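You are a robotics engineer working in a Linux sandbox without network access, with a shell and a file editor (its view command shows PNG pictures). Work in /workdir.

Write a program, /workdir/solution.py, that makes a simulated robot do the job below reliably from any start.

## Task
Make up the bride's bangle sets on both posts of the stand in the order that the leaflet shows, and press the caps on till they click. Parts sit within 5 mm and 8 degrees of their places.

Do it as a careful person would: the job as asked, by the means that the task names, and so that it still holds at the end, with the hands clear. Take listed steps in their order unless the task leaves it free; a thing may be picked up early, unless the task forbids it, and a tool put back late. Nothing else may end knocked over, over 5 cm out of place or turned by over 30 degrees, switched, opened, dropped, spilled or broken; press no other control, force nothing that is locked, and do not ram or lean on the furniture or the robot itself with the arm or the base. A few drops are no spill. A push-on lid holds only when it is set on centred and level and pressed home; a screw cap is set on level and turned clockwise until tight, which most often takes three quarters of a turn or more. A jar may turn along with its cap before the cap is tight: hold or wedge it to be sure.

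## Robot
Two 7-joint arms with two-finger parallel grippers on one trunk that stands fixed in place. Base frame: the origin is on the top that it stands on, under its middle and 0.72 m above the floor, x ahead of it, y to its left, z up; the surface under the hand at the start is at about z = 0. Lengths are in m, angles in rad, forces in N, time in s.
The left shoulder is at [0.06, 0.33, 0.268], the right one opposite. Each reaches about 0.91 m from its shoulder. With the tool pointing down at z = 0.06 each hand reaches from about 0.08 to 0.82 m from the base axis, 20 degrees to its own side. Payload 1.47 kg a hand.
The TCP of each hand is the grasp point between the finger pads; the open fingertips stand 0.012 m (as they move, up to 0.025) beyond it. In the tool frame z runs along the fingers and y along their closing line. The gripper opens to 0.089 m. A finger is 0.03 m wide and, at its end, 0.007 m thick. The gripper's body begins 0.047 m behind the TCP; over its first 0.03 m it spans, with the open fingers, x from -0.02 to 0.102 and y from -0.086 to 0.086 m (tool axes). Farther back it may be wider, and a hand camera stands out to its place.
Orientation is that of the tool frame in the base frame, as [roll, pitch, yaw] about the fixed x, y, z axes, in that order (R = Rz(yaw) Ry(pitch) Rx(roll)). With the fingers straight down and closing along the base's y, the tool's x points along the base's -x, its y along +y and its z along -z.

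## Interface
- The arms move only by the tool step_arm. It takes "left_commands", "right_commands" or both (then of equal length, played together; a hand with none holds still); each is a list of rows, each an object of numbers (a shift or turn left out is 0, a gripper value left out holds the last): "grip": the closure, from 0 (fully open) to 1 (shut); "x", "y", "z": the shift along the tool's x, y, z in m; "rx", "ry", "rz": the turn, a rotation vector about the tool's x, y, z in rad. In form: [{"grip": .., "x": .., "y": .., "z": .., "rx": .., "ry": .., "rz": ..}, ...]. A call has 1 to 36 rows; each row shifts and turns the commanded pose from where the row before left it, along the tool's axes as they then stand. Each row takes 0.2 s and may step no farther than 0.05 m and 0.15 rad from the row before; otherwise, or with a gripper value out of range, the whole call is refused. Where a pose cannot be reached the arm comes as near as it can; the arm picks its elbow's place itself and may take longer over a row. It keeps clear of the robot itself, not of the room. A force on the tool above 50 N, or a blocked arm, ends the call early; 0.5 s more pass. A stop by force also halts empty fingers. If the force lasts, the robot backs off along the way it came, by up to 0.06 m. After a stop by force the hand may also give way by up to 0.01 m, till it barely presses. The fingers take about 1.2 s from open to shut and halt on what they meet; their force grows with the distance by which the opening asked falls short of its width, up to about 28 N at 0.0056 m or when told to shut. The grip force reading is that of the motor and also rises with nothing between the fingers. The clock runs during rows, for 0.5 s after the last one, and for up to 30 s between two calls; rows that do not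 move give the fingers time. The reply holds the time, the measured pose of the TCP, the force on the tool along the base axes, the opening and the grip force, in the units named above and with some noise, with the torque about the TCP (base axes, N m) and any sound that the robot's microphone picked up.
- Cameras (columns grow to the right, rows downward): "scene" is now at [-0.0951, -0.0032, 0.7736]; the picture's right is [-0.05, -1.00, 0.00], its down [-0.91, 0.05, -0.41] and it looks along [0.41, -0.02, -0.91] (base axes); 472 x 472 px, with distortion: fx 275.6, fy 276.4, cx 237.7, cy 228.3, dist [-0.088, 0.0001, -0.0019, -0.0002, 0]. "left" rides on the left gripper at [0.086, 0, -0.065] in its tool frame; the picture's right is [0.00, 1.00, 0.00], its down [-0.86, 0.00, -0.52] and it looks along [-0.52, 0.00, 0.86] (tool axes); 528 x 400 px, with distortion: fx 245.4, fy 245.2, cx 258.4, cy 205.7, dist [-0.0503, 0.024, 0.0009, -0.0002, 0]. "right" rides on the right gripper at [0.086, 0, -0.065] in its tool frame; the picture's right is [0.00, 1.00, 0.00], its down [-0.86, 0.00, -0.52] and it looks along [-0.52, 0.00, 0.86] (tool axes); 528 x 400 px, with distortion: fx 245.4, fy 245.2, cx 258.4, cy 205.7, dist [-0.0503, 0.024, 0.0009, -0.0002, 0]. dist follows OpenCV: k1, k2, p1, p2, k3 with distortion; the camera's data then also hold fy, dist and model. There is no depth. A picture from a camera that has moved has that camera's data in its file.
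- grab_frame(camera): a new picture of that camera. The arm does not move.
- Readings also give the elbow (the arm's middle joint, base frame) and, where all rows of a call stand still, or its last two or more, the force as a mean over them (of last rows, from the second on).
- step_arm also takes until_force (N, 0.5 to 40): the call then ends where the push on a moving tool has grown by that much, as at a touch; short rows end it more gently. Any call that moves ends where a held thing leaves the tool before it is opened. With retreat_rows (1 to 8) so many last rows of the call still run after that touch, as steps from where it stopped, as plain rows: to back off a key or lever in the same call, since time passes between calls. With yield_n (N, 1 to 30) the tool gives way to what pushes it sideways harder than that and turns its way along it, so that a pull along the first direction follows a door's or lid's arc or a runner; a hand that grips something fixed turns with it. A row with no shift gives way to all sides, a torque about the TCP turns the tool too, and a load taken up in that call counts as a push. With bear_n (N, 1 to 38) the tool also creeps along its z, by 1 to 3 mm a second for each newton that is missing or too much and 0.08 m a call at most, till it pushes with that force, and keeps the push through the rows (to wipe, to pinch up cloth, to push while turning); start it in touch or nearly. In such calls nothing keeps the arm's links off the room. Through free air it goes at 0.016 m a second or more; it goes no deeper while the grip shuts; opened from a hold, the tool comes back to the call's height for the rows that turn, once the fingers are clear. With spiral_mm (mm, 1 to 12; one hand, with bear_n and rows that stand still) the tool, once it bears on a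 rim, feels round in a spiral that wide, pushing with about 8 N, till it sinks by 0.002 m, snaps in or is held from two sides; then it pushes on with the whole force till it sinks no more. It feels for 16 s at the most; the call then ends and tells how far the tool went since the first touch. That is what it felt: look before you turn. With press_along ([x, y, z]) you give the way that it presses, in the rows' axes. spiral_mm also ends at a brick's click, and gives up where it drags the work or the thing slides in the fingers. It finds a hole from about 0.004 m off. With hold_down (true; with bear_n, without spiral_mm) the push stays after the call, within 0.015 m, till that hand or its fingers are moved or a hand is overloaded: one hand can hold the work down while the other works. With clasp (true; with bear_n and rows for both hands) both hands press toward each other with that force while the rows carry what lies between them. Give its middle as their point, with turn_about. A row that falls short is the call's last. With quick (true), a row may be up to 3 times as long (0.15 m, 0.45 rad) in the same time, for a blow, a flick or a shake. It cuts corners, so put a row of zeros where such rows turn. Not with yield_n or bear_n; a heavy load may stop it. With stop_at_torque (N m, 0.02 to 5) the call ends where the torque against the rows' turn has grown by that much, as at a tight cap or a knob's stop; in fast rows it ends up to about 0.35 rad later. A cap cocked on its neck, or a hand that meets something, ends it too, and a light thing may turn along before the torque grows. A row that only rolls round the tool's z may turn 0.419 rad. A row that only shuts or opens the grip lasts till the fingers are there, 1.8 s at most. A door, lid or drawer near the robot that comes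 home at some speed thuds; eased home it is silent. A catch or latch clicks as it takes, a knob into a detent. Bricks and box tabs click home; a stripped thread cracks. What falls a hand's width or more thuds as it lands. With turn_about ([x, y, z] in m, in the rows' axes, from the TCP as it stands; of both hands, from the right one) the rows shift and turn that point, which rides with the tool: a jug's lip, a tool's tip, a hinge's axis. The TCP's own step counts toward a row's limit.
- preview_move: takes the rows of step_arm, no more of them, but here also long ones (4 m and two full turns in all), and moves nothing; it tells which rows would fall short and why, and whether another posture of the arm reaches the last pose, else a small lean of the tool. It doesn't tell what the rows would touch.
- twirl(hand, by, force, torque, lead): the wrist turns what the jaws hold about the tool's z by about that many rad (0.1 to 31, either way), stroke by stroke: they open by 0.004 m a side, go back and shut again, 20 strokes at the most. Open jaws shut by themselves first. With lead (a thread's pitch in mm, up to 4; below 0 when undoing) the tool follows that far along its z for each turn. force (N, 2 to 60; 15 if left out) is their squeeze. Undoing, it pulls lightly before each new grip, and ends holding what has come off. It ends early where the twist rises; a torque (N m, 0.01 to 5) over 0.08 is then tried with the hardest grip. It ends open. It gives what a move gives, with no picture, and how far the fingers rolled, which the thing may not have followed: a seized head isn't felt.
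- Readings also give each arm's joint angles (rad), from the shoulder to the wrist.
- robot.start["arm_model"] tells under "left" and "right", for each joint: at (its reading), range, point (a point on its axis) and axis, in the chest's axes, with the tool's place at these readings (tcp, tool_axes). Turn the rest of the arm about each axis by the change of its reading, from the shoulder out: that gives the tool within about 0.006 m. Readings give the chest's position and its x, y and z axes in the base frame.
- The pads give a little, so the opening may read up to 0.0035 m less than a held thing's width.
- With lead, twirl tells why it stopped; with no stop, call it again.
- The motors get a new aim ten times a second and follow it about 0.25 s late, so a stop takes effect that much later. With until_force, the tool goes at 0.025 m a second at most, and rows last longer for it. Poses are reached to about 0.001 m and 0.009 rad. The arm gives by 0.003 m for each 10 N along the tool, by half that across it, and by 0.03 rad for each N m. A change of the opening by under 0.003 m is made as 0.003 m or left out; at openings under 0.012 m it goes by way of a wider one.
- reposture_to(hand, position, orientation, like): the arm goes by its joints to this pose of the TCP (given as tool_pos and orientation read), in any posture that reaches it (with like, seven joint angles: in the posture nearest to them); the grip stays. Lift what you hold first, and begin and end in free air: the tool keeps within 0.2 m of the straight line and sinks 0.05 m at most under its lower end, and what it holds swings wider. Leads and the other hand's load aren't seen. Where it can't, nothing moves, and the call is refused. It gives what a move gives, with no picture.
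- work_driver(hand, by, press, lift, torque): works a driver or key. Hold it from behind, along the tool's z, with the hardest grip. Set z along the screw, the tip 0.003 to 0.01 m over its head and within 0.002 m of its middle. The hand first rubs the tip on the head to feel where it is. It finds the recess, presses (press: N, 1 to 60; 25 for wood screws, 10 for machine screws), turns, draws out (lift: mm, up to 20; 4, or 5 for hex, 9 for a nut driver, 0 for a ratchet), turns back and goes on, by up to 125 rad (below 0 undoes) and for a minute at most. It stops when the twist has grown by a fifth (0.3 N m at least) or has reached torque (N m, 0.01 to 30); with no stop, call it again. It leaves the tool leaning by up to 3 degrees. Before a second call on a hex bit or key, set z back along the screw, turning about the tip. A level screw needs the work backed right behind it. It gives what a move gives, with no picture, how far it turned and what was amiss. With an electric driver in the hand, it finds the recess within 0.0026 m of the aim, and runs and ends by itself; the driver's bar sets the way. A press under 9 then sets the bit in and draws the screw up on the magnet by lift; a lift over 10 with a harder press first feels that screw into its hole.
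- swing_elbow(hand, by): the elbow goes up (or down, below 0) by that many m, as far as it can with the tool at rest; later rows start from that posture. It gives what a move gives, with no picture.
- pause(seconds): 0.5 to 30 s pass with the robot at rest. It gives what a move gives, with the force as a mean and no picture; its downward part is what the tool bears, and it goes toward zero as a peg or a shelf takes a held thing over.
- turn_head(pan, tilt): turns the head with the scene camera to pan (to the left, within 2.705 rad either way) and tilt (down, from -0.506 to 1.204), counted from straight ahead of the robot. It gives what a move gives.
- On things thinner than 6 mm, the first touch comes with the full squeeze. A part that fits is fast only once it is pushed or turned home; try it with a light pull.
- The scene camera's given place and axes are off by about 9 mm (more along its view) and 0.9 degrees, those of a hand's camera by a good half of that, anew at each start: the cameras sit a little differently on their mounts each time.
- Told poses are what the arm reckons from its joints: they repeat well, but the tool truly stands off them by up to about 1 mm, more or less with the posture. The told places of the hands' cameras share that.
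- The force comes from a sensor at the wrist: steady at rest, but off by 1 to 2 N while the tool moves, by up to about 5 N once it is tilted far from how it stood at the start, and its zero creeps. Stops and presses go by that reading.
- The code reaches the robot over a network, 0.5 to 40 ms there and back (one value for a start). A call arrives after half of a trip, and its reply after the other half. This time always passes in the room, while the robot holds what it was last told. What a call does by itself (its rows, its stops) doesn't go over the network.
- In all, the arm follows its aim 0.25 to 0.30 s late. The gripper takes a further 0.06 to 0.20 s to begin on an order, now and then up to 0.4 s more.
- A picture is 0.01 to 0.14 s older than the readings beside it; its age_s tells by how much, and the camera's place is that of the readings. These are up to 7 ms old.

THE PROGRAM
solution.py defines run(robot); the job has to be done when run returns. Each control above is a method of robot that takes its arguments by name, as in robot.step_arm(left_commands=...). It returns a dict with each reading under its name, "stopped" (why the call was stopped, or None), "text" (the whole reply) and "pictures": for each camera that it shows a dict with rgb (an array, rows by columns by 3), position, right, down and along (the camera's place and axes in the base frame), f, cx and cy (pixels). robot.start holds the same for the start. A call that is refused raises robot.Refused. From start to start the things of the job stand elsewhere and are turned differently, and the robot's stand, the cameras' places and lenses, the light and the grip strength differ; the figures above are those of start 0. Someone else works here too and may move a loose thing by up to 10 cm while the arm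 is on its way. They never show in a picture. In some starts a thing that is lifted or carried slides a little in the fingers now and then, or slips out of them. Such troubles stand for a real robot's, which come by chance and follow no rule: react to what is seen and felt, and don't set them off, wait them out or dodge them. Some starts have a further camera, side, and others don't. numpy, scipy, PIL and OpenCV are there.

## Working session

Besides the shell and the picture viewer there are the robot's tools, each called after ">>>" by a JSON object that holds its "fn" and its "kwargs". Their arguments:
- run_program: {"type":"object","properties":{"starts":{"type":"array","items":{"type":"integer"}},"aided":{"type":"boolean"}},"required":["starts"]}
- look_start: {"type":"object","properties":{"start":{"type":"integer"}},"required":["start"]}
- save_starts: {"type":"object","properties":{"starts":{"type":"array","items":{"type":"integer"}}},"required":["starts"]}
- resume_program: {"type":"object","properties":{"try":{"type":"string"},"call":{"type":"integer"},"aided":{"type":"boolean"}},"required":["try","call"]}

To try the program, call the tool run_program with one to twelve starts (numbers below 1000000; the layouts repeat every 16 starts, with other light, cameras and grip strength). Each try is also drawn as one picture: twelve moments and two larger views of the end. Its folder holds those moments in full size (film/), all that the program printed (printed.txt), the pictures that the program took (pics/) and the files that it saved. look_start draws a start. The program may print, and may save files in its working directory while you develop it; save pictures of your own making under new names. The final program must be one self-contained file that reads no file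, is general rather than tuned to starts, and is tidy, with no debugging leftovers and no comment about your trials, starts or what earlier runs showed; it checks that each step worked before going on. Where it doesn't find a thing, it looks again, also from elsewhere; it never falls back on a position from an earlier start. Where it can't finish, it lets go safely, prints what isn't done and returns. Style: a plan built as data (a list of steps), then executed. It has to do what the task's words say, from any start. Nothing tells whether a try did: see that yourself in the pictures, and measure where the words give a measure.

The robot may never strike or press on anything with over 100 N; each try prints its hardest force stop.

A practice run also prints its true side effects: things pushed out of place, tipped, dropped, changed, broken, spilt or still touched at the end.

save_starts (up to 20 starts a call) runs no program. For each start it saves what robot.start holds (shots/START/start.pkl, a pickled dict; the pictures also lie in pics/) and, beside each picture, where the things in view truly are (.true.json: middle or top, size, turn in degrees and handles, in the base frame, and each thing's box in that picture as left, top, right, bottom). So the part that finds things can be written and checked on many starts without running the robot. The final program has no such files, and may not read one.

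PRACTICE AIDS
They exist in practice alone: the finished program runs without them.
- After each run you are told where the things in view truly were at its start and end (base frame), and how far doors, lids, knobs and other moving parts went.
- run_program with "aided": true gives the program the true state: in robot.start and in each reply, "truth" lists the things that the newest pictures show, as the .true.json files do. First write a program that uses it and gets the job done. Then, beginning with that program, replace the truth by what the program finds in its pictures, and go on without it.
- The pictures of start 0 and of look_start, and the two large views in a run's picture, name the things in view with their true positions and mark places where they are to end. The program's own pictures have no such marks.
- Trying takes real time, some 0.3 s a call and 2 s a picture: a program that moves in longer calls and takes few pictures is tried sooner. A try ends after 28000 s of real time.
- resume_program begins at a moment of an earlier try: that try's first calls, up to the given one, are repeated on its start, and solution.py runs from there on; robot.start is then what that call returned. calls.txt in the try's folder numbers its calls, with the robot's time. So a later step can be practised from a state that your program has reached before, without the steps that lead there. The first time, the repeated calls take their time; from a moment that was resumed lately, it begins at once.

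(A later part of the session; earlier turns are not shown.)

```bash
cd /workdir && ls -la . src exp runs | head -100 && cat src/a_head.py src/b_arm.py
```

```text
.:
total 104
drwxr-xr-x  9 agent agent  4096 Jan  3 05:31 .
drwxr-xr-x 22 root  root   4096 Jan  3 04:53 ..
-rw-r--r--  1 agent agent   285 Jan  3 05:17 ed.py
drwxr-xr-x  2 agent agent  4096 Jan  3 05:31 exp
-rw-r--r--  1 agent agent  1700 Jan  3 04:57 lay.py
-rw-r--r--  1 agent agent   466 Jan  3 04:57 mont.py
drwxr-xr-x  2 agent agent  4096 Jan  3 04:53 pics
drwxr-xr-x 14 agent agent  4096 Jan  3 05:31 runs
-rw-r--r--  1 agent agent   718 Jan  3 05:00 sheet.py
drwxr-xr-x 22 agent agent  4096 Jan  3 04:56 shots
-rw-r--r--  1 agent agent 26933 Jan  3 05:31 solution.py
drwxr-xr-x  2 agent agent  4096 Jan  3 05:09 src
drwxr-xr-x  3 agent agent  4096 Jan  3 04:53 start0
-rw-r--r--  1 agent agent  1418 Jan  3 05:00 t1.py
-rw-r--r--  1 agent agent   925 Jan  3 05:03 t2.py
-rw-r--r--  1 agent agent  2426 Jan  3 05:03 t3.py
-rw-r--r--  1 agent agent  1316 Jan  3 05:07 t4.py
-rw-r--r--  1 agent agent  2577 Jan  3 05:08 t5.py
-rw-r--r--  1 agent agent  1590 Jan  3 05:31 t6.py
drwxr-xr-x  2 agent agent  4096 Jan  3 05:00 v

exp:
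total 48
drwxr-xr-x 2 agent agent 4096 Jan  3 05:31 .
drwxr-xr-x 9 agent agent 4096 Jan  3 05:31 ..
-rw-r--r-- 1 agent agent 1379 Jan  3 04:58 e1.py
-rw-r--r-- 1 agent agent 1735 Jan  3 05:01 e2.py
-rw-r--r-- 1 agent agent 2012 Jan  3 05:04 e3.py
-rw-r--r-- 1 agent agent 6610 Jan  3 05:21 e4.py
-rw-r--r-- 1 agent agent 1916 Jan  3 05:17 e5.py
-rw-r--r-- 1 agent agent 1470 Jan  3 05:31 e6.py
-rw-r--r-- 1 agent agent  686 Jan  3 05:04 go.py
-rw-r--r-- 1 agent agent 2862 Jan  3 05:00 kin.py
-rw-r--r-- 1 agent agent 2004 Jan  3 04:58 lib.py

runs:
total 56
drwxr-xr-x 14 agent agent 4096 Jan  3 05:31 .
drwxr-xr-x  9 agent agent 4096 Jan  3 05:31 ..
drwxr-xr-x  4 agent agent 4096 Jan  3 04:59 002_start1
drwxr-xr-x  4 agent agent 4096 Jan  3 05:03 003_start14
drwxr-xr-x  4 agent agent 4096 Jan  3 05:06 004_start4
drwxr-xr-x  4 agent agent 4096 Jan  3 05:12 005_start15
drwxr-xr-x  4 agent agent 4096 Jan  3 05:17 005_start2
drwxr-xr-x  4 agent agent 4096 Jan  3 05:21 006_start4
drwxr-xr-x  4 agent agent 4096 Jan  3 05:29 007_start18
drwxr-xr-x  4 agent agent 4096 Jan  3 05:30 007_start23
drwxr-xr-x  4 agent agent 4096 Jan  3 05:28 007_start25
drwxr-xr-x  4 agent agent 4096 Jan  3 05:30 007_start30
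drwxr-xr-x  4 agent agent 4096 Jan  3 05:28 007_start31
drwxr-xr-x  4 agent agent 4096 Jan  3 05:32 008_start15

src:
total 40
drwxr-xr-x 2 agent agent  4096 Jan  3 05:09 .
drwxr-xr-x 9 agent agent  4096 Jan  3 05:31 ..
-rw-r--r-- 1 agent agent  3319 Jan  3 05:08 a_head.py
-rw-r--r-- 1 agent agent 13278 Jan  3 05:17 b_arm.py
-rw-r--r-- 1 agent agent  8866 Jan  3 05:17 d_rig.py
"""Make up the bridal bangle sets on both posts of the stand and press the caps on.

The hand cameras find the stand, read the order of the bangles off the leaflet and find the loose
parts. From that order a plan is built as a list of steps; each step is carried out and checked.
Lengths are in metres, angles in radians and forces in newtons, in the robot's base frame.
"""
from dataclasses import dataclass, field

import cv2
import numpy as np
from scipy import ndimage
from scipy.optimize import least_squares
from scipy.sparse.csgraph import dijkstra
from scipy.spatial.transform import Rotation

HANDS = ("left", "right")
UP = np.array([0.0, 0.0, 1.0])

# The kit.
HEIGHT = {"gold": 0.016, "red": 0.012, "green": 0.012, "pearl": 0.012, "cap": 0.026}
BANGLE_OUTER, BANGLE_INNER = 0.031, 0.027
CAP_RADIUS, CAP_RIM, KNOB_RADIUS = 0.030, 0.003, 0.012
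PLATE_HALF, PLATE_TOP = (0.05, 0.11), 0.020
POST_SPACING, POST_RADIUS, POST_TOP = 0.120, 0.0255, 0.103
PIN_RADIUS, PIN_TOP = 0.005, 0.114
LEAFLET_WIDTH, LEAFLET_HEIGHT, LEAFLET_LEAN = 0.42, 0.265, 0.35


class Trouble(Exception):
    """A move or a check did not come out as it should."""


# ---------------------------------------------------------------- geometry

def norm(v):
    return np.linalg.norm(v, axis=-1)


def unit(v):
    return v / norm(v)[..., None]


def wrap(angle):
    return (angle + np.pi) % (2 * np.pi) - np.pi


def at_height(point, z):
    return np.array([point[0], point[1], z])


def apply(R, v):
    return (R @ np.asarray(v)[..., None])[..., 0]


def rot(axis, angle):
    """Rotation matrices about a base axis (0, 1 or 2), one for each angle."""
    angle = np.asarray(angle, float)
    i, j = (axis + 1) % 3, (axis + 2) % 3
    R = np.zeros(angle.shape + (3, 3))
    R[..., axis, axis] = 1
    R[..., i, i] = R[..., j, j] = np.cos(angle)
    R[..., j, i] = np.sin(angle)
    R[..., i, j] = -R[..., j, i]
    return R


def spin(rotvec):
    return Rotation.from_rotvec(rotvec).as_matrix()


def tool_down(yaw, lean=0.0):
    """Fingers down with the camera towards the heading yaw, leaning about the closing line."""
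    return rot(2, yaw) @ np.diag([1.0, -1.0, -1.0]) @ rot(1, lean)


def box_gap(points, centre, half, yaw=0.0):
    d = np.abs((points - centre) @ rot(2, yaw)) - half
    return norm(np.maximum(d, 0)) + np.minimum(d.max(-1), 0)


def column_gap(points, centre, radius, top):
    side, above = norm(points[..., :2] - centre[:2]) - radius, points[..., 2] - top
    return np.hypot(np.maximum(side, 0), np.maximum(above, 0)) + np.minimum(np.maximum(side, above), 0)


def balls_gap(centres_a, radii_a, centres_b, radii_b):
    """The least gap between two sets of balls, for a batch of such sets."""
    square = ((centres_a ** 2).sum(-1)[..., :, None] + (centres_b ** 2).sum(-1)[..., None, :]
              - 2 * centres_a @ np.swapaxes(centres_b, -1, -2))
    return (np.sqrt(np.maximum(square, 0)) - radii_a[:, None] - radii_b).min((-1, -2))


def ball_chain(*corners):
    """Balls (x, y, z, radius) strung closely along a line through the given ones."""
    balls = [np.array(corners[0], float)]
    for a, b in zip(np.array(corners), np.array(corners[1:])):
        count = int(np.ceil(norm(b[:3] - a[:3]) / min(a[3], b[3])))
        balls.extend(np.linspace(a, b, count + 1)[1:])
    return np.array(balls)


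# ---------------------------------------------------------------- the robot's shape and reach

JOINT_AXES = (2, 1, 2, 1, 2, 1, 2)
# Links 1 to 6 of the right arm as balls, each in its joint's frame; the left arm is their mirror image.
LINK_BALLS = (
    ball_chain((0, 0, -.09, .048), (0, -.012, 0, .05), (0, .07, 0, .05)),
    ball_chain((0, .085, 0, .042), (0, .08, .115, .044), (0, 0, .11, .046), (0, 0, .19, .045)),
    ball_chain((0, .01, .21, .043), (.0525, .025, .293, .045), (.0525, -.03, .293, .045)),
    ball_chain((0, -.07, 0, .043), (-.0775, -.07, .1, .043), (-.0775, 0, .1, .045), (-.0775, 0, .18, .042)),
    ball_chain((0, 0, -.13, .04), (0, -.048, -.06, .036), (0, -.05, 0, .04)),
    ball_chain((0, .005, 0, .043), (-.076, 0, 0, .043), (-.076, 0, .08, .041)),
)
MAST_BALLS = np.vstack([ball_chain((0, 0, .12, .027), (-.148, 0, .66, .027), (-.148, 0, .74, .03)),
                        [(-.125, 0, .8, .085)]])
SAFE_GAP, EASY_GAP = 0.004, 0.035


def tip_reach(opening):
    """How far the fingertips stand beyond the TCP."""
    return np.interp(opening, (.022, .040, .062, .076, .089), (.0256, .0242, .0211, .0172, .0126))


def tool_balls(opening, loaded):
    """The gripper with its camera, and with a part in it if loaded, in the tool frame."""
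    tip, y = tip_reach(opening), opening / 2
    half = [(x, y + .004, tip - back, .009) for x in (-.008, .008) for back in (.008, .024)]
    half += [(0, y + .01, tip - .045, .018), (0, .035 + .7 * y, -.06, .022),
             (0, .03, -.085, .028), (0, .018, -.12, .039)]
    if loaded:
        half += [(x, .014, .021, .019) for x in (-.014, .014)]
    middle = [(0, 0, -.08, .026), (.086, 0, -.068, .023), (.068, 0, -.095, .016), (.048, 0, -.12, .016)]
    return np.vstack([half, np.array(half) * (1, -1, 1, 1), middle])


class Arm:
    """Kinematics and shape of one arm. Postures come in batches, one row of joint angles each."""

    def __init__(self, start, hand):
        model = start["arm_model"][hand]
        points = np.vstack([model["point"], model["tcp"]])
        self.low, self.high = np.array(model["range"]).T
        self.shoulder = points[0] + start["chest position"]
        self.sign, self.offsets, R = np.ones(7), np.zeros((7, 3)), np.eye(3)
        for i, axis in enumerate(JOINT_AXES):
            self.sign[i] = np.sign(R[:, axis] @ model["axis"][i])
            R = R @ rot(axis, self.sign[i] * model["at"][i])
            self.offsets[i] = R.T @ (points[i + 1] - points[i])
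        self.offsets[2] += self.offsets[1]
        self.offsets[1] = 0
        self.flange = Rotation.from_matrix(R.T @ np.transpose(model["tool_axes"])).as_matrix()
        self.links = [balls * (1, self.sign[0], 1, 1) for balls in LINK_BALLS]

    def frames(self, Q):
        """(position, axes) of the seven joints and of the tool."""
        p, R, frames = np.tile(self.shoulder, (len(Q), 1)), np.eye(3), []
        for i, axis in enumerate(JOINT_AXES):
            R = R @ rot(axis, self.sign[i] * Q[:, i])
            frames.append((p, R))
            p = p + R @ self.offsets[i]
        return frames + [(p, R @ self.flange)]

    def tool(self, Q):
        return self.frames(Q)[-1]

    def slack(self, Q):
        """How far the joint nearest to its end is from it."""
        return np.minimum(Q - self.low, self.high - Q).min(-1)

    def postures(self, positions, axes, step=0.1):
        """Elbow-up postures that reach the given tool poses, with the index of each one's pose."""
        rolls = np.arange(self.low[6] + 0.25, self.high[6] - 0.25, step)
        index, q7 = np.repeat(np.arange(len(axes)), len(rolls)), np.tile(rolls, len(axes))
        R7 = axes[index] @ self.flange.T
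        R6 = R7 @ rot(2, -q7)
        wrist = positions[index] - R7 @ self.offsets[6] - R6 @ self.offsets[5] - self.shoulder
        upper, fore = self.offsets[2:4]
        with np.errstate(invalid="ignore"):
            q4 = np.arccos((norm(wrist) ** 2 - upper @ upper - fore @ fore) / (2 * norm(upper) * norm(fore)))
            q4 += np.arctan2(upper[0], upper[2]) - np.arctan2(fore[0], fore[2])
            in_link4, in_link6 = rot(1, -q4) @ upper + fore, apply(R6.swapaxes(1, 2), wrist)
            spread = np.arccos(in_link4[:, 2] / np.hypot(in_link6[:, 0], in_link6[:, 2]))
        found = []
        for bend in (1, -1):
            q6 = wrap(bend * spread - np.arctan2(in_link6[:, 0], in_link6[:, 2]))
            in_link5 = apply(rot(1, q6), in_link6)
            q5 = wrap(np.arctan2(in_link4[:, 1], in_link4[:, 0]) - np.arctan2(in_link5[:, 1], in_link5[:, 0]))
            R3 = R6 @ rot(1, -q6) @ rot(2, -q5) @ rot(1, -q4)
            for flip in (1, -1):
                q1 = np.arctan2(flip * R3[:, 1, 2], flip * R3[:, 0, 2])
                q2 = flip * np.arccos(np.clip(R3[:, 2, 2], -1, 1))
                q3 = np.arctan2(flip * R3[:, 2, 1], -flip * R3[:, 2, 0])
                found.append(np.stack([q1, q2, q3, q4, q5, q6, q7], 1) * self.sign)
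        Q, index = np.vstack(found), np.tile(index, len(found))
        good = (self.slack(Q) > 0.06) & (np.abs(Q[:, 1]) < 1.5) & (np.abs(Q[:, 2]) < 1.8)
        return Q[good], index[good]

    def follow(self, Q, shift):
        """Where the joints go when rows shift the tool a little: they move as little as they can."""
        start, axes = self.tool(Q)
        for _ in range(3):
            *joints, (p, R) = self.frames(Q)
            spins = np.stack([s * frame[1][:, :, a] for s, a, frame in zip(self.sign, JOINT_AXES, joints)], 1)
            levers = p[:, None] - np.stack([frame[0] for frame in joints], 1)
            Jt = np.concatenate([np.cross(spins, levers), spins], 2)
            error = np.hstack([start + shift - p, np.cross(R, axes, axis=1).sum(2) / 2])
            Q = Q + (Jt @ np.linalg.solve(Jt.swapaxes(1, 2) @ Jt + 1e-5 * np.eye(6), error[..., None]))[..., 0]
        return Q

    def balls(self, Q, gripper):
        """Centres, radii and link numbers of the balls that cover the arm; the gripper is link 7."""
        frames = self.frames(Q)
        parts = self.links + [gripper]
        centres = [p[:, None] + balls[:, :3] @ R.swapaxes(1, 2)
                   for (p, R), balls in zip(frames[:6] + frames[7:], parts)]
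        link = np.repeat(np.arange(1, 8), [len(balls) for balls in parts])
        return np.concatenate(centres, 1), np.vstack(parts)[:, 3], link


class Space:
    """What one arm has to keep clear of, and the search for postures and routes that do."""

    def __init__(self, arm, posture, feet, gripper, room_gap, other_arm):
        self.arm, self.posture, self.feet, self.gripper = arm, posture, feet, gripper
        self.room_gap, self.other_arm = room_gap, other_arm

    def gap(self, Q):
        """The least gap of each posture to the robot itself and to the room."""
        if len(Q) > 500:
            return np.concatenate([self.gap(Q[i:i + 500]) for i in range(0, len(Q), 500)])
        centres, radii, link = self.arm.balls(Q, self.gripper)
        gaps = [balls_gap(centres[:, a], radii[a], centres[:, b], radii[b])
                for a, b in ((link >= 5, link <= 2), (link == 7, (link >= 3) & (link <= 5)))]
        gaps[1] = gaps[1] + 0.01
        outer, moving = link >= 4, link >= 2
        gaps.append((fixture_gap(centres[:, outer], self.feet) - radii[outer]).min(1))
        gaps.append((self.room_gap(centres[:, moving]) - radii[moving]).min(1))
        gaps.append(balls_gap(centres, radii, MAST_BALLS[:, :3], MAST_BALLS[:, 3]))
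        gaps.append(balls_gap(centres, radii, *self.other_arm) - 0.015)
        return np.min(gaps, 0)

    def strain(self, Q, gap):
        """How awkward the postures are; infinite where they are not safe."""
        slack = self.arm.slack(Q)
        cost = (5 * np.maximum(1 - gap / EASY_GAP, 0) ** 2 + 2 * np.maximum(1 - slack / 0.3, 0) ** 2
                + 0.2 * Q[:, 2] ** 2 + 0.2 * Q[:, 4] ** 2 + 0.05 * Q[:, 6] ** 2)
        return np.where((gap > SAFE_GAP) & (slack > 0.05), cost, np.inf)

    def approaches(self, positions, axes, extra_cost, ways_out=()):
        """Ways to reach one of the tool poses, best first, as (cost, pose index, postures).

        ways_out are the straight shifts that lead from each pose back to where its approach begins;
        the postures run from that beginning to the pose.
        """
        Q, index = self.arm.postures(positions, axes)
        if not len(Q):
            return []
        cost, track = self.strain(Q, self.gap(Q)), Q[:, None]
        order = np.lexsort((cost, index))
        rank = np.arange(len(Q)) - np.searchsorted(index[order], index[order])
        keep = order[(rank < 12) & np.isfinite(cost[order])]
        for shifts in ways_out:
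            count = int(np.ceil(norm(shifts).max() / 0.03))
            for _ in range(count):
                if not len(keep):
                    return []
                track, index, cost = track[keep], index[keep], cost[keep]
                Q = self.arm.follow(track[:, 0], shifts[index] / count)
                smooth = np.abs(Q - track[:, 0]).max(1) < 0.35
                track = np.concatenate([Q[:, None], track], 1)
                cost = np.maximum(cost, self.strain(Q, self.gap(Q)))
                keep = np.flatnonzero(smooth & np.isfinite(cost))
        cost = (cost + extra_cost[index] + 0.1 * np.abs(track[:, 0] - self.posture).max(1)
                + 2.0 * wrist_flips(track[:, 0], self.posture))
        keep = keep[np.argsort(cost[keep])]
        firsts = np.sort(np.unique(index[keep], return_index=True)[1])
        return [(cost[k], index[k], track[k]) for k in keep[firsts]]

    def route(self, start, goal):
        """Postures to go through to the goal, with the tool kept high and pointing down; None if none."""
        ends = np.array([start, goal])
        end_gaps, (end_positions, end_axes) = self.gap(ends), self.arm.tool(ends)
        lowest = min(0.15, end_positions[:, 2].min() - 0.005)
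        flattest = max(0.1 if wrist_flips(start, goal) else -0.9, end_axes[:, 2, 2].max() + 0.05)

        def free(a, b):
            Q = np.linspace(a, b, 3 + int(np.abs(b - a).max() / 0.05))
            p, R = self.arm.tool(Q)
            from_ends = np.abs(Q[:, None] - ends).max(2)
            wanted = np.minimum((end_gaps - 0.003 + 0.01 * from_ends).min(1), 0.015)
            return (p[:, 2].min() > lowest and R[:, 2, 2].max() < flattest
                    and norm(p - np.linspace(p[0], p[-1], len(p))).max() < 0.14
                    and p[:, 2].min() > min(p[0, 2], p[-1, 2]) - 0.035 and (self.gap(Q) > wanted).all())

        if free(start, goal):
            return [goal]
        nodes = np.vstack([ends, self.waypoints(ends)])
        apart = norm((nodes[:, None] - nodes) * (1, 1, 1, 1, 0.7, 0.7, 0.4))
        length = np.where(apart < 2.5, apart + 0.2 * apart ** 2 + 0.4, 0)
        checked = set()
        for _ in range(400):
            before = dijkstra(length, indices=0, return_predecessors=True)[1]
            if before[1] < 0:
                break
            path = [1]
            while path[0]:
                path.insert(0, before[path[0]])
            for a, b in zip(path, path[1:]):
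                if (a, b) not in checked and not free(nodes[a], nodes[b]):
                    length[a, b] = length[b, a] = 0
                checked.add((a, b))
            if length[path[:-1], path[1:]].all():
                return list(nodes[path[1:]])
        return None

    def waypoints(self, ends):
        """Clear postures for a route to pass through: near its ends, between them and all around."""
        rng = np.random.default_rng(0)
        near = np.repeat(ends, 50, 0)
        shifts = rng.uniform((-.03, -.03, 0), (.03, .03, .05), (len(near), 3))
        for _ in range(4):
            near = self.arm.follow(near, shifts)
        between = np.linspace(*ends, 80) + rng.normal(0, 0.15, (80, 7))
        around = rng.uniform((-2.6, -1.1, -.3, 1.3, 0, 0, -2), (2.6, 0.5, .3, 2.8, 0, 0, 2), (250, 7))
        around[:, 5] = np.pi - around[:, 1] - around[:, 3]
        Q = np.vstack([near, between, around])
        if (ends[:, 5] < 0).any():
            headings = rng.uniform(-2.2, 2.2, 100)
            positions = self.arm.shoulder + apply(rot(2, headings), rng.uniform((.2, 0, -.1), (.4, 0, 0), (100, 3)))
            flipped = self.arm.postures(positions, tool_down(headings + np.pi), step=0.2)[0]
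            Q = np.vstack([Q, rng.permutation(flipped[flipped[:, 5] < 0])[:150]])
        return Q[(self.gap(Q) > 0.015) & (self.arm.slack(Q) > 0.1) & (self.arm.tool(Q)[0][:, 2] > 0.16)]


def wrist_flips(a, b):
    """Whether the wrist has to bend through straight to get from one posture to the other."""
    return a[..., 5] * b[..., 5] < 0


def fixture_gap(points, feet):
    """Distance to the fixed parts of the robot: the foot of the mast and the feet of the arms."""
    gaps = [column_gap(points, np.zeros(3), 0.049, 0.06),
            box_gap(points, np.array([-0.012, 0, 0.095]), (0.082, 0.027, 0.027)),
            box_gap(points, np.array([-0.04, -0.01, 0.07]), (0.075, 0.045, 0.03))]
    for foot in feet:
        gaps += [column_gap(points, foot, 0.048, 0.2), column_gap(points, foot, 0.065, 0.012),
                 box_gap(points, at_height(foot, 0.03) - (0.07, 0, 0), (0.035, 0.025, 0.03))]
    return np.min(gaps, 0)
```

```bash
cd /workdir && cat src/d_rig.py exp/e4.py; cat ed.py sheet.py lay.py t1.py
```

```text
# ---------------------------------------------------------------- what is known of the bench

@dataclass(eq=False)
class Part:
    kind: str
    foot: np.ndarray                # middle of its underside
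    axis: np.ndarray = field(default_factory=UP.copy)
    score: float = 0.0
    failures: int = 0


class Bench:
    """The stand, the leaflet and the loose parts as last seen, and the room that is left to the arms."""

    # The arms stay in a bay round the stand, and above whatever stands on the next bench.
    BEHIND, TO_THE_RIGHT, TO_THE_LEFT = 0.44, 0.585, 0.53

    def __init__(self):
        self.middle = None          # where the stand was first seen
        self.posts = None           # the two posts' axes on the bench top
        self.leaflet = None         # (middle of its lower edge, yaw)
        self.parts = []
        self.stacks = ([], [])

    def stand_pose(self):
        along = self.posts[1] - self.posts[0]
        return self.posts.mean(0), np.arctan2(-along[0], along[1])

    def stack_top(self, post):
        return PLATE_TOP + sum(HEIGHT[kind] for kind in self.stacks[post] if kind != "cap")

    def gap(self, points, but_part=None, but_post=None):
        """Distance from the points to the room and the things in it, but for the one worked on."""
        if self.middle is None:
            return points[..., 2] - 0.22
        local = points - self.middle
        gaps = [self.BEHIND - local[..., 0], local[..., 1] + self.TO_THE_RIGHT,
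                box_gap(local, np.array([0, self.TO_THE_LEFT + 1, 0]), (1, 1, 0.085)),
                box_gap(local, np.array([0.5, self.TO_THE_LEFT + 1.09, 0]), (0.3, 1, 0.27)),
                self.leaflet_gap(points), self.stand_gap(points, but_post)]
        low = points[..., 2] < 0.1
        parts_gap = np.ones(low.shape)
        for part in self.parts:
            if part is not but_part:
                gap = column_gap(points[low], part.foot, BANGLE_OUTER, part.foot[2] + HEIGHT[part.kind])
                parts_gap[low] = np.minimum(parts_gap[low], gap + 0.01)
        return np.min(gaps + [parts_gap], 0)

    def stand_gap(self, points, but_post=None):
        middle, yaw = self.stand_pose()
        return np.min([box_gap(points, middle, (*PLATE_HALF, PLATE_TOP), yaw)]
                      + [column_gap(points, foot, BANGLE_OUTER, 0.125 if "cap" in self.stacks[post] else 0.11)
                         for post, foot in enumerate(self.posts) if post != but_post], 0)

    def leaflet_gap(self, points):
        """The leaflet is a tent of card. Until it is found, all the back of the bay counts as leaflet."""
        edge, yaw = self.leaflet or (self.middle + (0.2, 0, 0), 0.0)
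        half_width = LEAFLET_WIDTH / 2 if self.leaflet else 0.5
        half_depth = LEAFLET_HEIGHT * np.tan(LEAFLET_LEAN)
        x, y, z = np.moveaxis((points - edge) @ rot(2, yaw), -1, 0)
        face = (np.abs(x - half_depth) - half_depth) * np.cos(LEAFLET_LEAN) + z * np.sin(LEAFLET_LEAN)
        return np.max([np.abs(y) - half_width, z - LEAFLET_HEIGHT, face], 0) - 0.005


# ---------------------------------------------------------------- moving the robot

FULL_OPENING = 0.089


class Rig:
    """The robot's controls, put in terms of poses in the base frame and of clear routes."""

    def __init__(self, robot, bench):
        self.robot, self.bench, self.state = robot, bench, robot.start
        self.arms = {hand: Arm(robot.start, hand) for hand in HANDS}
        self.feet = [at_height(arm.shoulder, 0) for arm in self.arms.values()]
        self.loaded = dict.fromkeys(HANDS, False)
        self.heard = []

    def call(self, control, **arguments):
        """Run one control; returns why it was stopped, or None."""
        try:
            self.state = getattr(self.robot, control)(**arguments)
        except self.robot.Refused as refusal:
            raise Trouble(f"{control} was refused: {refusal}") from None
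        if self.state.get("heard"):
            self.heard.append(str(self.state["heard"]))
        return self.state["stopped"]

    def pose(self, hand):
        return (np.array(self.state[f"{hand}_tool_pos"]),
                Rotation.from_euler("xyz", self.state[f"{hand}_orientation"]).as_matrix())

    def joints(self, hand):
        return np.array(self.state[f"{hand}_joint angles"])

    def opening(self, hand):
        return self.state[f"{hand}_grip_width"]

    def force(self, hand):
        return np.array(self.state.get(f"{hand}_mean force", self.state[f"{hand}_force"]))

    def rows(self, hand, rows, **options):
        return self.call("step_arm", **{f"{hand}_commands": rows}, **options)

    def grip(self, hand, opening):
        return self.rows(hand, [{"grip": float(np.clip(1 - opening / FULL_OPENING, 0, 1))}, {}])

    def move(self, hand, position, axes=None, step=0.03, rest=0, **options):
        """Go straight to a pose, then stand still for some rows; returns why it was stopped, or None."""
        start, R = self.pose(hand)
        turn = np.zeros(3) if axes is None else Rotation.from_matrix(R.T @ axes).as_rotvec()
        count = int(np.clip(np.ceil(max(norm(position - start) / step, norm(turn) / 0.1)), 1, 36 - rest))
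        rows = []
        for _ in range(count):
            values = np.concatenate([R.T @ (position - start), turn]) / count
            rows.append(dict(zip(("x", "y", "z", "rx", "ry", "rz"), values.tolist())))
            R = R @ spin(turn / count)
        return self.rows(hand, rows + [{}] * rest, **options)

    def move_freely(self, hand, position, axes=None, **options):
        """A straight move that has to arrive."""
        stopped = self.move(hand, position, axes, **options)
        if not stopped and norm(self.pose(hand)[0] - position) > 0.004:
            stopped = self.move(hand, position, axes, **options)
        if stopped or norm(self.pose(hand)[0] - position) > 0.004:
            raise Trouble(stopped or "the arm fell short")

    def space(self, hand, opening=None, loaded=None, alone=False, **worked_on):
        """The space that an arm moves in; alone leaves the other arm out of it."""
        opening = self.opening(hand) if opening is None else opening
        gripper = tool_balls(opening, self.loaded[hand] if loaded is None else loaded)
        other = other_hand(hand)
        centres, radii, link = self.arms[other].balls(self.joints(other)[None], tool_balls(FULL_OPENING, False))
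        counted = np.arange(len(link)) < 3 if alone else link > 0
        return Space(self.arms[hand], self.joints(hand), self.feet, gripper,
                     lambda points: self.bench.gap(points, **worked_on), (centres[0, counted], radii[counted]))

    def travel(self, hand, goal):
        """Take the arm through free air to a posture."""
        route = self.space(hand).route(self.joints(hand), goal)
        if route is None:
            raise Trouble(f"no clear route for the {hand} arm")
        for posture in route:
            (position,), (axes,) = self.arms[hand].tool(posture[None])
            stopped = self.call("reposture_to", hand=hand, position=position.tolist(), like=posture.tolist(),
                                orientation=Rotation.from_matrix(axes).as_euler("xyz").tolist())
            if stopped or np.abs(self.joints(hand) - posture).max() > 0.35:
                raise Trouble(stopped or f"the {hand} arm took another posture")

    def make_room(self, hand, postures):
        """Park the other arm, if need be, away from these postures and from the way through them."""
        corners = np.vstack([self.joints(hand), postures])
        sweep = np.vstack([np.linspace(a, b, 2 + int(np.abs(b - a).max() / 0.3))
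                           for a, b in zip(corners, corners[1:])])
        gripper = tool_balls(FULL_OPENING, False)
        centres, radii, _ = self.arms[hand].balls(sweep, gripper)
        swept = centres.reshape(-1, 3), np.tile(radii, len(sweep))
        other = other_hand(hand)
        arm, space = self.arms[other], self.space(other)

        def room_left(posture):
            centres, radii, _ = arm.balls(posture[None], gripper)
            return min(balls_gap(centres[0, 3:], radii[3:], *swept), 0.15)

        now = room_left(self.joints(other))
        if now > 0.07:
            return
        headings, reaches = (grid.ravel() for grid in np.meshgrid(np.arange(-1.6, 1.7, 0.4), (0.24, 0.36)))
        positions = at_height(arm.shoulder, 0.38) + rot(2, headings)[:, :, 0] * reaches[:, None]
        parks = space.approaches(positions, tool_down(headings), 0.3 * np.abs(headings))
        for _, _, (posture,) in sorted(parks, key=lambda park: park[0] - 60 * room_left(park[2][0]))[:4]:
            if room_left(posture) > now + 0.005 and space.route(self.joints(other), posture):
                return self.travel(other, posture)


def other_hand(hand):
    return HANDS[1 - HANDS.index(hand)]


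import pickle,time
np.set_printoptions(precision=4,suppress=True,linewidth=160)
def run(robot):
    bench=Bench(); rig=Rig(robot,bench); shots=[]; T={}
    def shot(h,tag,**kw):
        r=robot.grab_frame(camera=h); p=dict(r['pictures'][h]); shots.append(dict(tag=tag,hand=h,pic=p,truth=r['truth'],state={k:v for k,v in rig.state.items() if k not in('pictures','truth','text')},**kw)); return r['truth']
    import contextlib
    try:
        with open('log.txt','w') as f, contextlib.redirect_stdout(f): job(robot,bench,rig,shot)
    finally: pickle.dump(shots,open('shots.pkl','wb'))
def job(robot,bench,rig,shot):
    T=robot.start['truth']
    st=[t for t in T if 'stand' in t['name']]
    if st: m=at_height(st[0]['centre'],0)
    else:
        C=np.array([t['centre'] for t in T if t['name']=='candle'] or [(t['centre'][0]+.17,t['centre'][1]+.005) for t in T if 'ferrule' in t['name']]); m=np.array([C[:,0].min()-.11,C[:,1].min()-.56,0]); m[0]=min(m[0],.275)
    bench.middle=m; bench.posts=np.array([m-(0,.06,0),m+(0,.06,0)])
    # leaflet
    P=[];R=[];X=[]
    for side in(-.4,-.2,0,.2,.4):
        for yaw,lean in((np.pi,-.73),(0,1.25)):
            r=tool_down(yaw+side,lean); cam=m+(.29,0,.13)+rot(2,side)@np.array([-.31,0,.2]); P.append(cam-r@np.array([.086,0,-.065]));R.append(r);X.append(abs(side)*3+(yaw==0)*2)
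    c=sorted([(*a[:2],h,a[2]) for h in HANDS for a in rig.space(h,alone=True).approaches(np.array(P),np.array(R),np.array(X))],key=lambda a:a[0])[0]
    print('leaflet view',c); h=c[2]; rig.make_room(h,c[3]); rig.travel(h,c[3][0]); T2=shot(h,'leaflet')
    L=[t for t in T+T2 if t['name']=='leaflet' and abs(t['centre'][1]-m[1])<.3]
    if L: yaw=np.radians(L[0]['yaw']+90); bench.leaflet=(at_height(L[0]['centre'],0)-rot(2,yaw)[:,0]*.0965,yaw)
    else: print('NO LEAFLET TRUTH'); bench.leaflet=(m+(.23,0,0),0.)
    hands=[]
    for h in HANDS:
        az=np.arctan2(*(m-rig.arms[h].shoulder)[1::-1])
        for dy,z in((-2.1,.18),(-.7,.18),(.7,.18),(2.1,.18),(0,.3)):
            a=rig.space(h,alone=True).approaches(at_height(m,z)[None],tool_down(np.array([az+dy])),np.zeros(1))
            if a:
                rig.make_room(h,a[0][2]); rig.travel(h,a[0][2][0]); rig.rows(h,[{}]); T2=T2+shot(h,'calib')
                if h not in hands: hands.append(h)
        for dx,dy in((.15,.3),(-.1,.35),(.15,-.3),(-.1,-.35)):
            p=m+(dx,dy,.27)
            if (p[1]>0)!=(h=='left') and len(hands)==1+(h=='right'): continue
            a=rig.space(h,alone=True).approaches(np.tile(p,(8,1)),tool_down(np.arange(8)*np.pi/4),np.random.rand(8)*2)
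            if a: rig.make_room(h,a[0][2]); rig.travel(h,a[0][2][0]); T2=T2+shot(h,'survey')
    for t in T+T2:
        k={'kara bangle':'gold','lac bangle':'red','pearl bangle':'pearl','post cap':'cap'}.get(t['name'])
        if 'stand' in t['name']: m=at_height(t['centre'],0); bench.posts=np.array([m-(0,.06,0),m+(0,.06,0)])
        if k and all(norm(p.foot[:2]-t['centre'][:2])>.02 for p in bench.parts): bench.parts.append(Part(k,at_height(t['centre'],0)))
    print(len(bench.parts),'parts',hands)
    yaw,lean=[a.ravel() for a in np.meshgrid(np.arange(24)*np.pi/12,(0,-.2,.2,-.4,.4))];R=tool_down(yaw,lean)
    for kind in('gold','red','red','pearl','red','gold','cap'):
      for post in(0,1):
        cand=[p for p in bench.parts if p.kind==kind]
        if not cand: continue
        part=cand[0]; cap=kind=='cap'; op=.05 if cap else .078
        try:
            P=at_height(part.foot,.013 if cap else .003)+UP*(.008*np.abs(np.sin(lean)))[:,None]-R[:,:,2]*(.0256 if cap else .0213)
            c=sorted([(*a[:2],h,a[2]) for h in hands for a in rig.space(h,op,alone=True,but_part=part).approaches(P,R,np.abs(lean)*8,[-R[:,:,2]*.14])[:1]],key=lambda a:a[0])[0]
            _,i,h,track=c; print('\n',kind,post,part.foot,h,'cost %.1f'%c[0],'lean',lean[i],'t',rig.state['time_s'])
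            rig.make_room(h,track); rig.grip(h,op); rig.travel(h,track[0]); rig.rows(h,[{}]); t=shot(h,'hover',kind=kind,foot=part.foot)
            q=min((np.array(x['centre']) for x in t),key=lambda c:norm(c-part.foot),default=part.foot); d=at_height(q,0)-part.foot
            if norm(d)>.105 or any(norm(p.foot[:2]-q[:2])<.005 for p in bench.parts): d=d*0
            if norm(d)>.003: print('MOVED',d)
            P=P+d
            rig.move_freely(h,P[i]-R[i,:,2]*.025,R[i]); s=rig.move(h,P[i],R[i],step=.005,until_force=4,rest=1); print(' down',(rig.pose(h)[0]-P[i])*1e3,s,'dq',(rig.joints(h)-track[-1]).round(2))
            rig.grip(h,0.01 if cap else .052); p,Rr=rig.pose(h); held=Rr.T@(part.foot+d-p); rig.loaded[h]=True
            rig.move_freely(h,P[i]-R[i,:,2]*.14,R[i]); print(' w',rig.opening(h),'held',held)
            R2=tool_down(yaw[:24],lean[i]); zlow=POST_TOP if cap else max(bench.stack_top(post),.05)
            P2=at_height(bench.posts[post],zlow)-R2@held
            a=rig.space(h,alone=True,but_post=post).approaches(P2,R2,np.zeros(24),[np.tile(UP*(.14-zlow),(24,1)),-rot(2,yaw[:24])[:,:,0]*.07])
            _,j,track=a[0]; print(' place cost %.1f'%a[0][0]); rig.make_room(h,track); rig.travel(h,track[0]); p0=rig.pose(h)[0]; rig.rows(h,[{}]); print(' creep',(rig.pose(h)[0]-p0)*1e3); shot(h,'post',kind=kind,post=post,held=held)
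            over=P2[j]+UP*(.125-zlow); rig.move_freely(h,over,R2[j],rest=2); e1=(rig.pose(h)[0]-over)*1e3
            over=over-UP*.005; rig.move_freely(h,over,R2[j],rest=2); print(' over',e1,(rig.pose(h)[0]-over)*1e3)
            if cap:
                s=rig.move(h,P2[j],step=.002,until_force=3); print(' touch',rig.pose(h)[0]-P2[j])
                rig.heard=[];s=rig.rows(h,[{}]*8,bear_n=34,spiral_mm=4,press_along=(R2[j].T@-UP).tolist()); print(' spiral',s,rig.pose(h)[0]-P2[j],rig.heard,rig.force(h),[ (k,v) for k,v in rig.state.items() if k not in robot.start and 'mean' not in k and 'allow' not in k])
            else:
                s=rig.move(h,P2[j]+UP*.001,step=.004,until_force=6,yield_n=2); print(' thread foot z %.4f'%(rig.pose(h)[0]+R2[j]@held)[2],bool(s),rig.force(h))
            rig.grip(h,.045 if cap else .074); rig.loaded[h]=False; rig.move_freely(h,at_height(over,.165),R2[j],rest=1); t=shot(h,'after',kind=kind,post=post,level=bench.stack_top(post))
            bench.stacks[post].append(kind)
            print(' after',[(x['foot_top_z'][0],x['tilt']) for x in t if norm(np.array(x['centre'][:2])-bench.posts[post][:2])<.03])
        except Trouble as e:
            print('TROUBLE',e,rig.heard,rig.opening(h),rig.joints(h),track[0]); shot(h,'trouble'); rig.loaded[h]=False
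            rig.move(h,at_height(rig.pose(h)[0],.18))
        bench.parts.remove(part)
def sub(f,a,b,n=1):
    s=open(f).read(); assert s.count(a)>=1,(f,'missing',a); assert n==0 or s.count(a)==n,(f,s.count(a),a); open(f,'w').write(s.replace(a,b))
def between(f,a,z,b):
    s=open(f).read(); i=s.index(a); j=s.index(z,i) if z else len(s); open(f,'w').write(s[:i]+b+s[j:])
import sys,cv2,numpy as np
def sheet(ims,cols,out,scale=1):
    ims=[cv2.resize(i,None,fx=scale,fy=scale,interpolation=cv2.INTER_CUBIC if scale>1 else cv2.INTER_AREA) for i in ims]
    h=max(i.shape[0] for i in ims);w=max(i.shape[1] for i in ims)
    S=np.zeros((h*((len(ims)+cols-1)//cols),w*cols,3),np.uint8)
    for k,i in enumerate(ims): S[k//cols*h:k//cols*h+i.shape[0],k%cols*w:k%cols*w+i.shape[1]]=i
    cv2.imwrite(out,S,[cv2.IMWRITE_JPEG_QUALITY,93] if out.endswith('jpg') else [])
if __name__=='__main__':
    ims=[]
    for f in sys.argv[3:]:
        i=cv2.imread(f); cv2.putText(i,f.split('/')[-1][:-4],(4,14),0,.5,(255,255,0),1); ims.append(i)
    sheet(ims,int(sys.argv[1]),'v/s.jpg',float(sys.argv[2]))
import json,glob,pickle,cv2,numpy as np
def truth(s):
    T={}
    for f in glob.glob(f'shots/{s}/pics/*.true.json'):
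        for t in json.load(open(f))['things']:
            T[(t['name'],tuple(t['centre']))]=t
    return list(T.values())
if __name__=='__main__':
  ims=[]
  for s in range(16):
    d=pickle.load(open(f'shots/{s}/start.pkl','rb'))
    print(s,d['left_tool_pos'],d['right_tool_pos'],d.get('head pan, tilt'),d['pictures']['scene']['position'],d['pictures']['scene']['f'],d['pictures']['left']['f'],d['pictures']['left']['cx'],d['chest position'])
    im=np.full((300,480,3),255,np.uint8); k=280
    P=lambda x,y:(int(180-y*k),int(250-x*k))
    for y in(.33,-.33): cv2.circle(im,P(.06,y),int(.063*k),(0,0,0),2); cv2.circle(im,P(.06,y),int(.7*k),(200,200,200),1);cv2.circle(im,P(.06,y),int(.2*k),(200,200,200),1)
    cv2.circle(im,P(0,0),int(.05*k),(0,0,0),2)
    for t in truth(s):
        c=t['centre'];col={'kara bangle':(0,170,220),'lac bangle':(0,0,220),'pearl bangle':(150,150,150),'post cap':(0,60,120)}.get(t['name'])
        if col: cv2.circle(im,P(*c[:2]),int(.031*k),col,-1 if 'cap' in t['name'] else 2)
        else:
            a=np.radians(t['yaw']);u=np.array([np.cos(a),np.sin(a)]);v=np.array([-u[1],u[0]])
            pts=[P(*(np.array(c[:2])+i*u*t['size'][0]/2+j*v*t['size'][1]/2)) for i,j in((1,1),(1,-1),(-1,-1),(-1,1))]
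            cv2.polylines(im,[np.array(pts)],True,(200,0,0))
    for h in('left','right'): cv2.drawMarker(im,P(*d[h+'_tool_pos'][:2]),(0,160,0),0,8)
    cv2.putText(im,str(s),(5,20),0,.7,(0,0,0),2);cv2.rectangle(im,(0,0),(479,299),(0,0,0))
    ims.append(im)
  cv2.imwrite('v/lay.png',np.vstack([np.hstack(ims[i:i+4]) for i in range(0,16,4)]))
exec(open('exp/lib.py').read());exec(open('exp/kin.py').read())
from sheet import sheet
def proj(c,X):
    Y=(X-c['position'])@np.array([c['right'],c['down'],c['along']]).T
    return cv2.projectPoints(Y,np.zeros(3),np.zeros(3),np.array([[c['f'],0,c['cx']],[0,c.get('fy',c['f']),c['cy']],[0,0,1]]),np.array(c.get('dist',[0]*5),float))[0][:,0],Y[:,2]
if __name__=='__main__':
  ims=[]
  for s,crop in((14,(110,50,400,290)),(1,(0,60,472,340)),(7,(150,30,472,340)),(4,(0,40,472,380))):
    d=pickle.load(open(f'shots/{s}/start.pkl','rb'));c=d['pictures']['scene'];z=900/(crop[2]-crop[0]);z=min(z,620/(crop[3]-crop[1]));im=cv2.resize(c['rgb'][:,:,::-1],None,fx=z,fy=z,interpolation=cv2.INTER_CUBIC)
    for h in('left','right'):
        k=Kin(d,h);q=np.array(d[h+'_joint angles']);F=k.fk(q)
        if s==1:
            print(k.off,k.sign,k.Rt,F[-1][1],d[h+'_tool_pos']); print(k.ik(F[-1][1][0],F[-1][0][0],q[6:]),q)
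        m=np.zeros(im.shape[:2],np.uint8)
        for l,a,b,r in CAPS:
            X=F[l][1]+np.linspace(a,b,6)@F[l][0][0].T;uv,D=proj(c,X)
            for (u,v),dd in zip(uv,D):
                if dd>.1 and abs(u)<900 and abs(v)<900: cv2.circle(m,(int(u*z),int(v*z)),int(r*c['f']/dd*z),1,-1)
        cv2.drawContours(im,cv2.findContours(m,cv2.RETR_LIST,cv2.CHAIN_APPROX_NONE)[0],-1,(255,0,0),1)
    ims.append(im[int(crop[1]*z):int(crop[3]*z),int(crop[0]*z):int(crop[2]*z)])
  sheet(ims,2,'v/s.jpg',.85)
```

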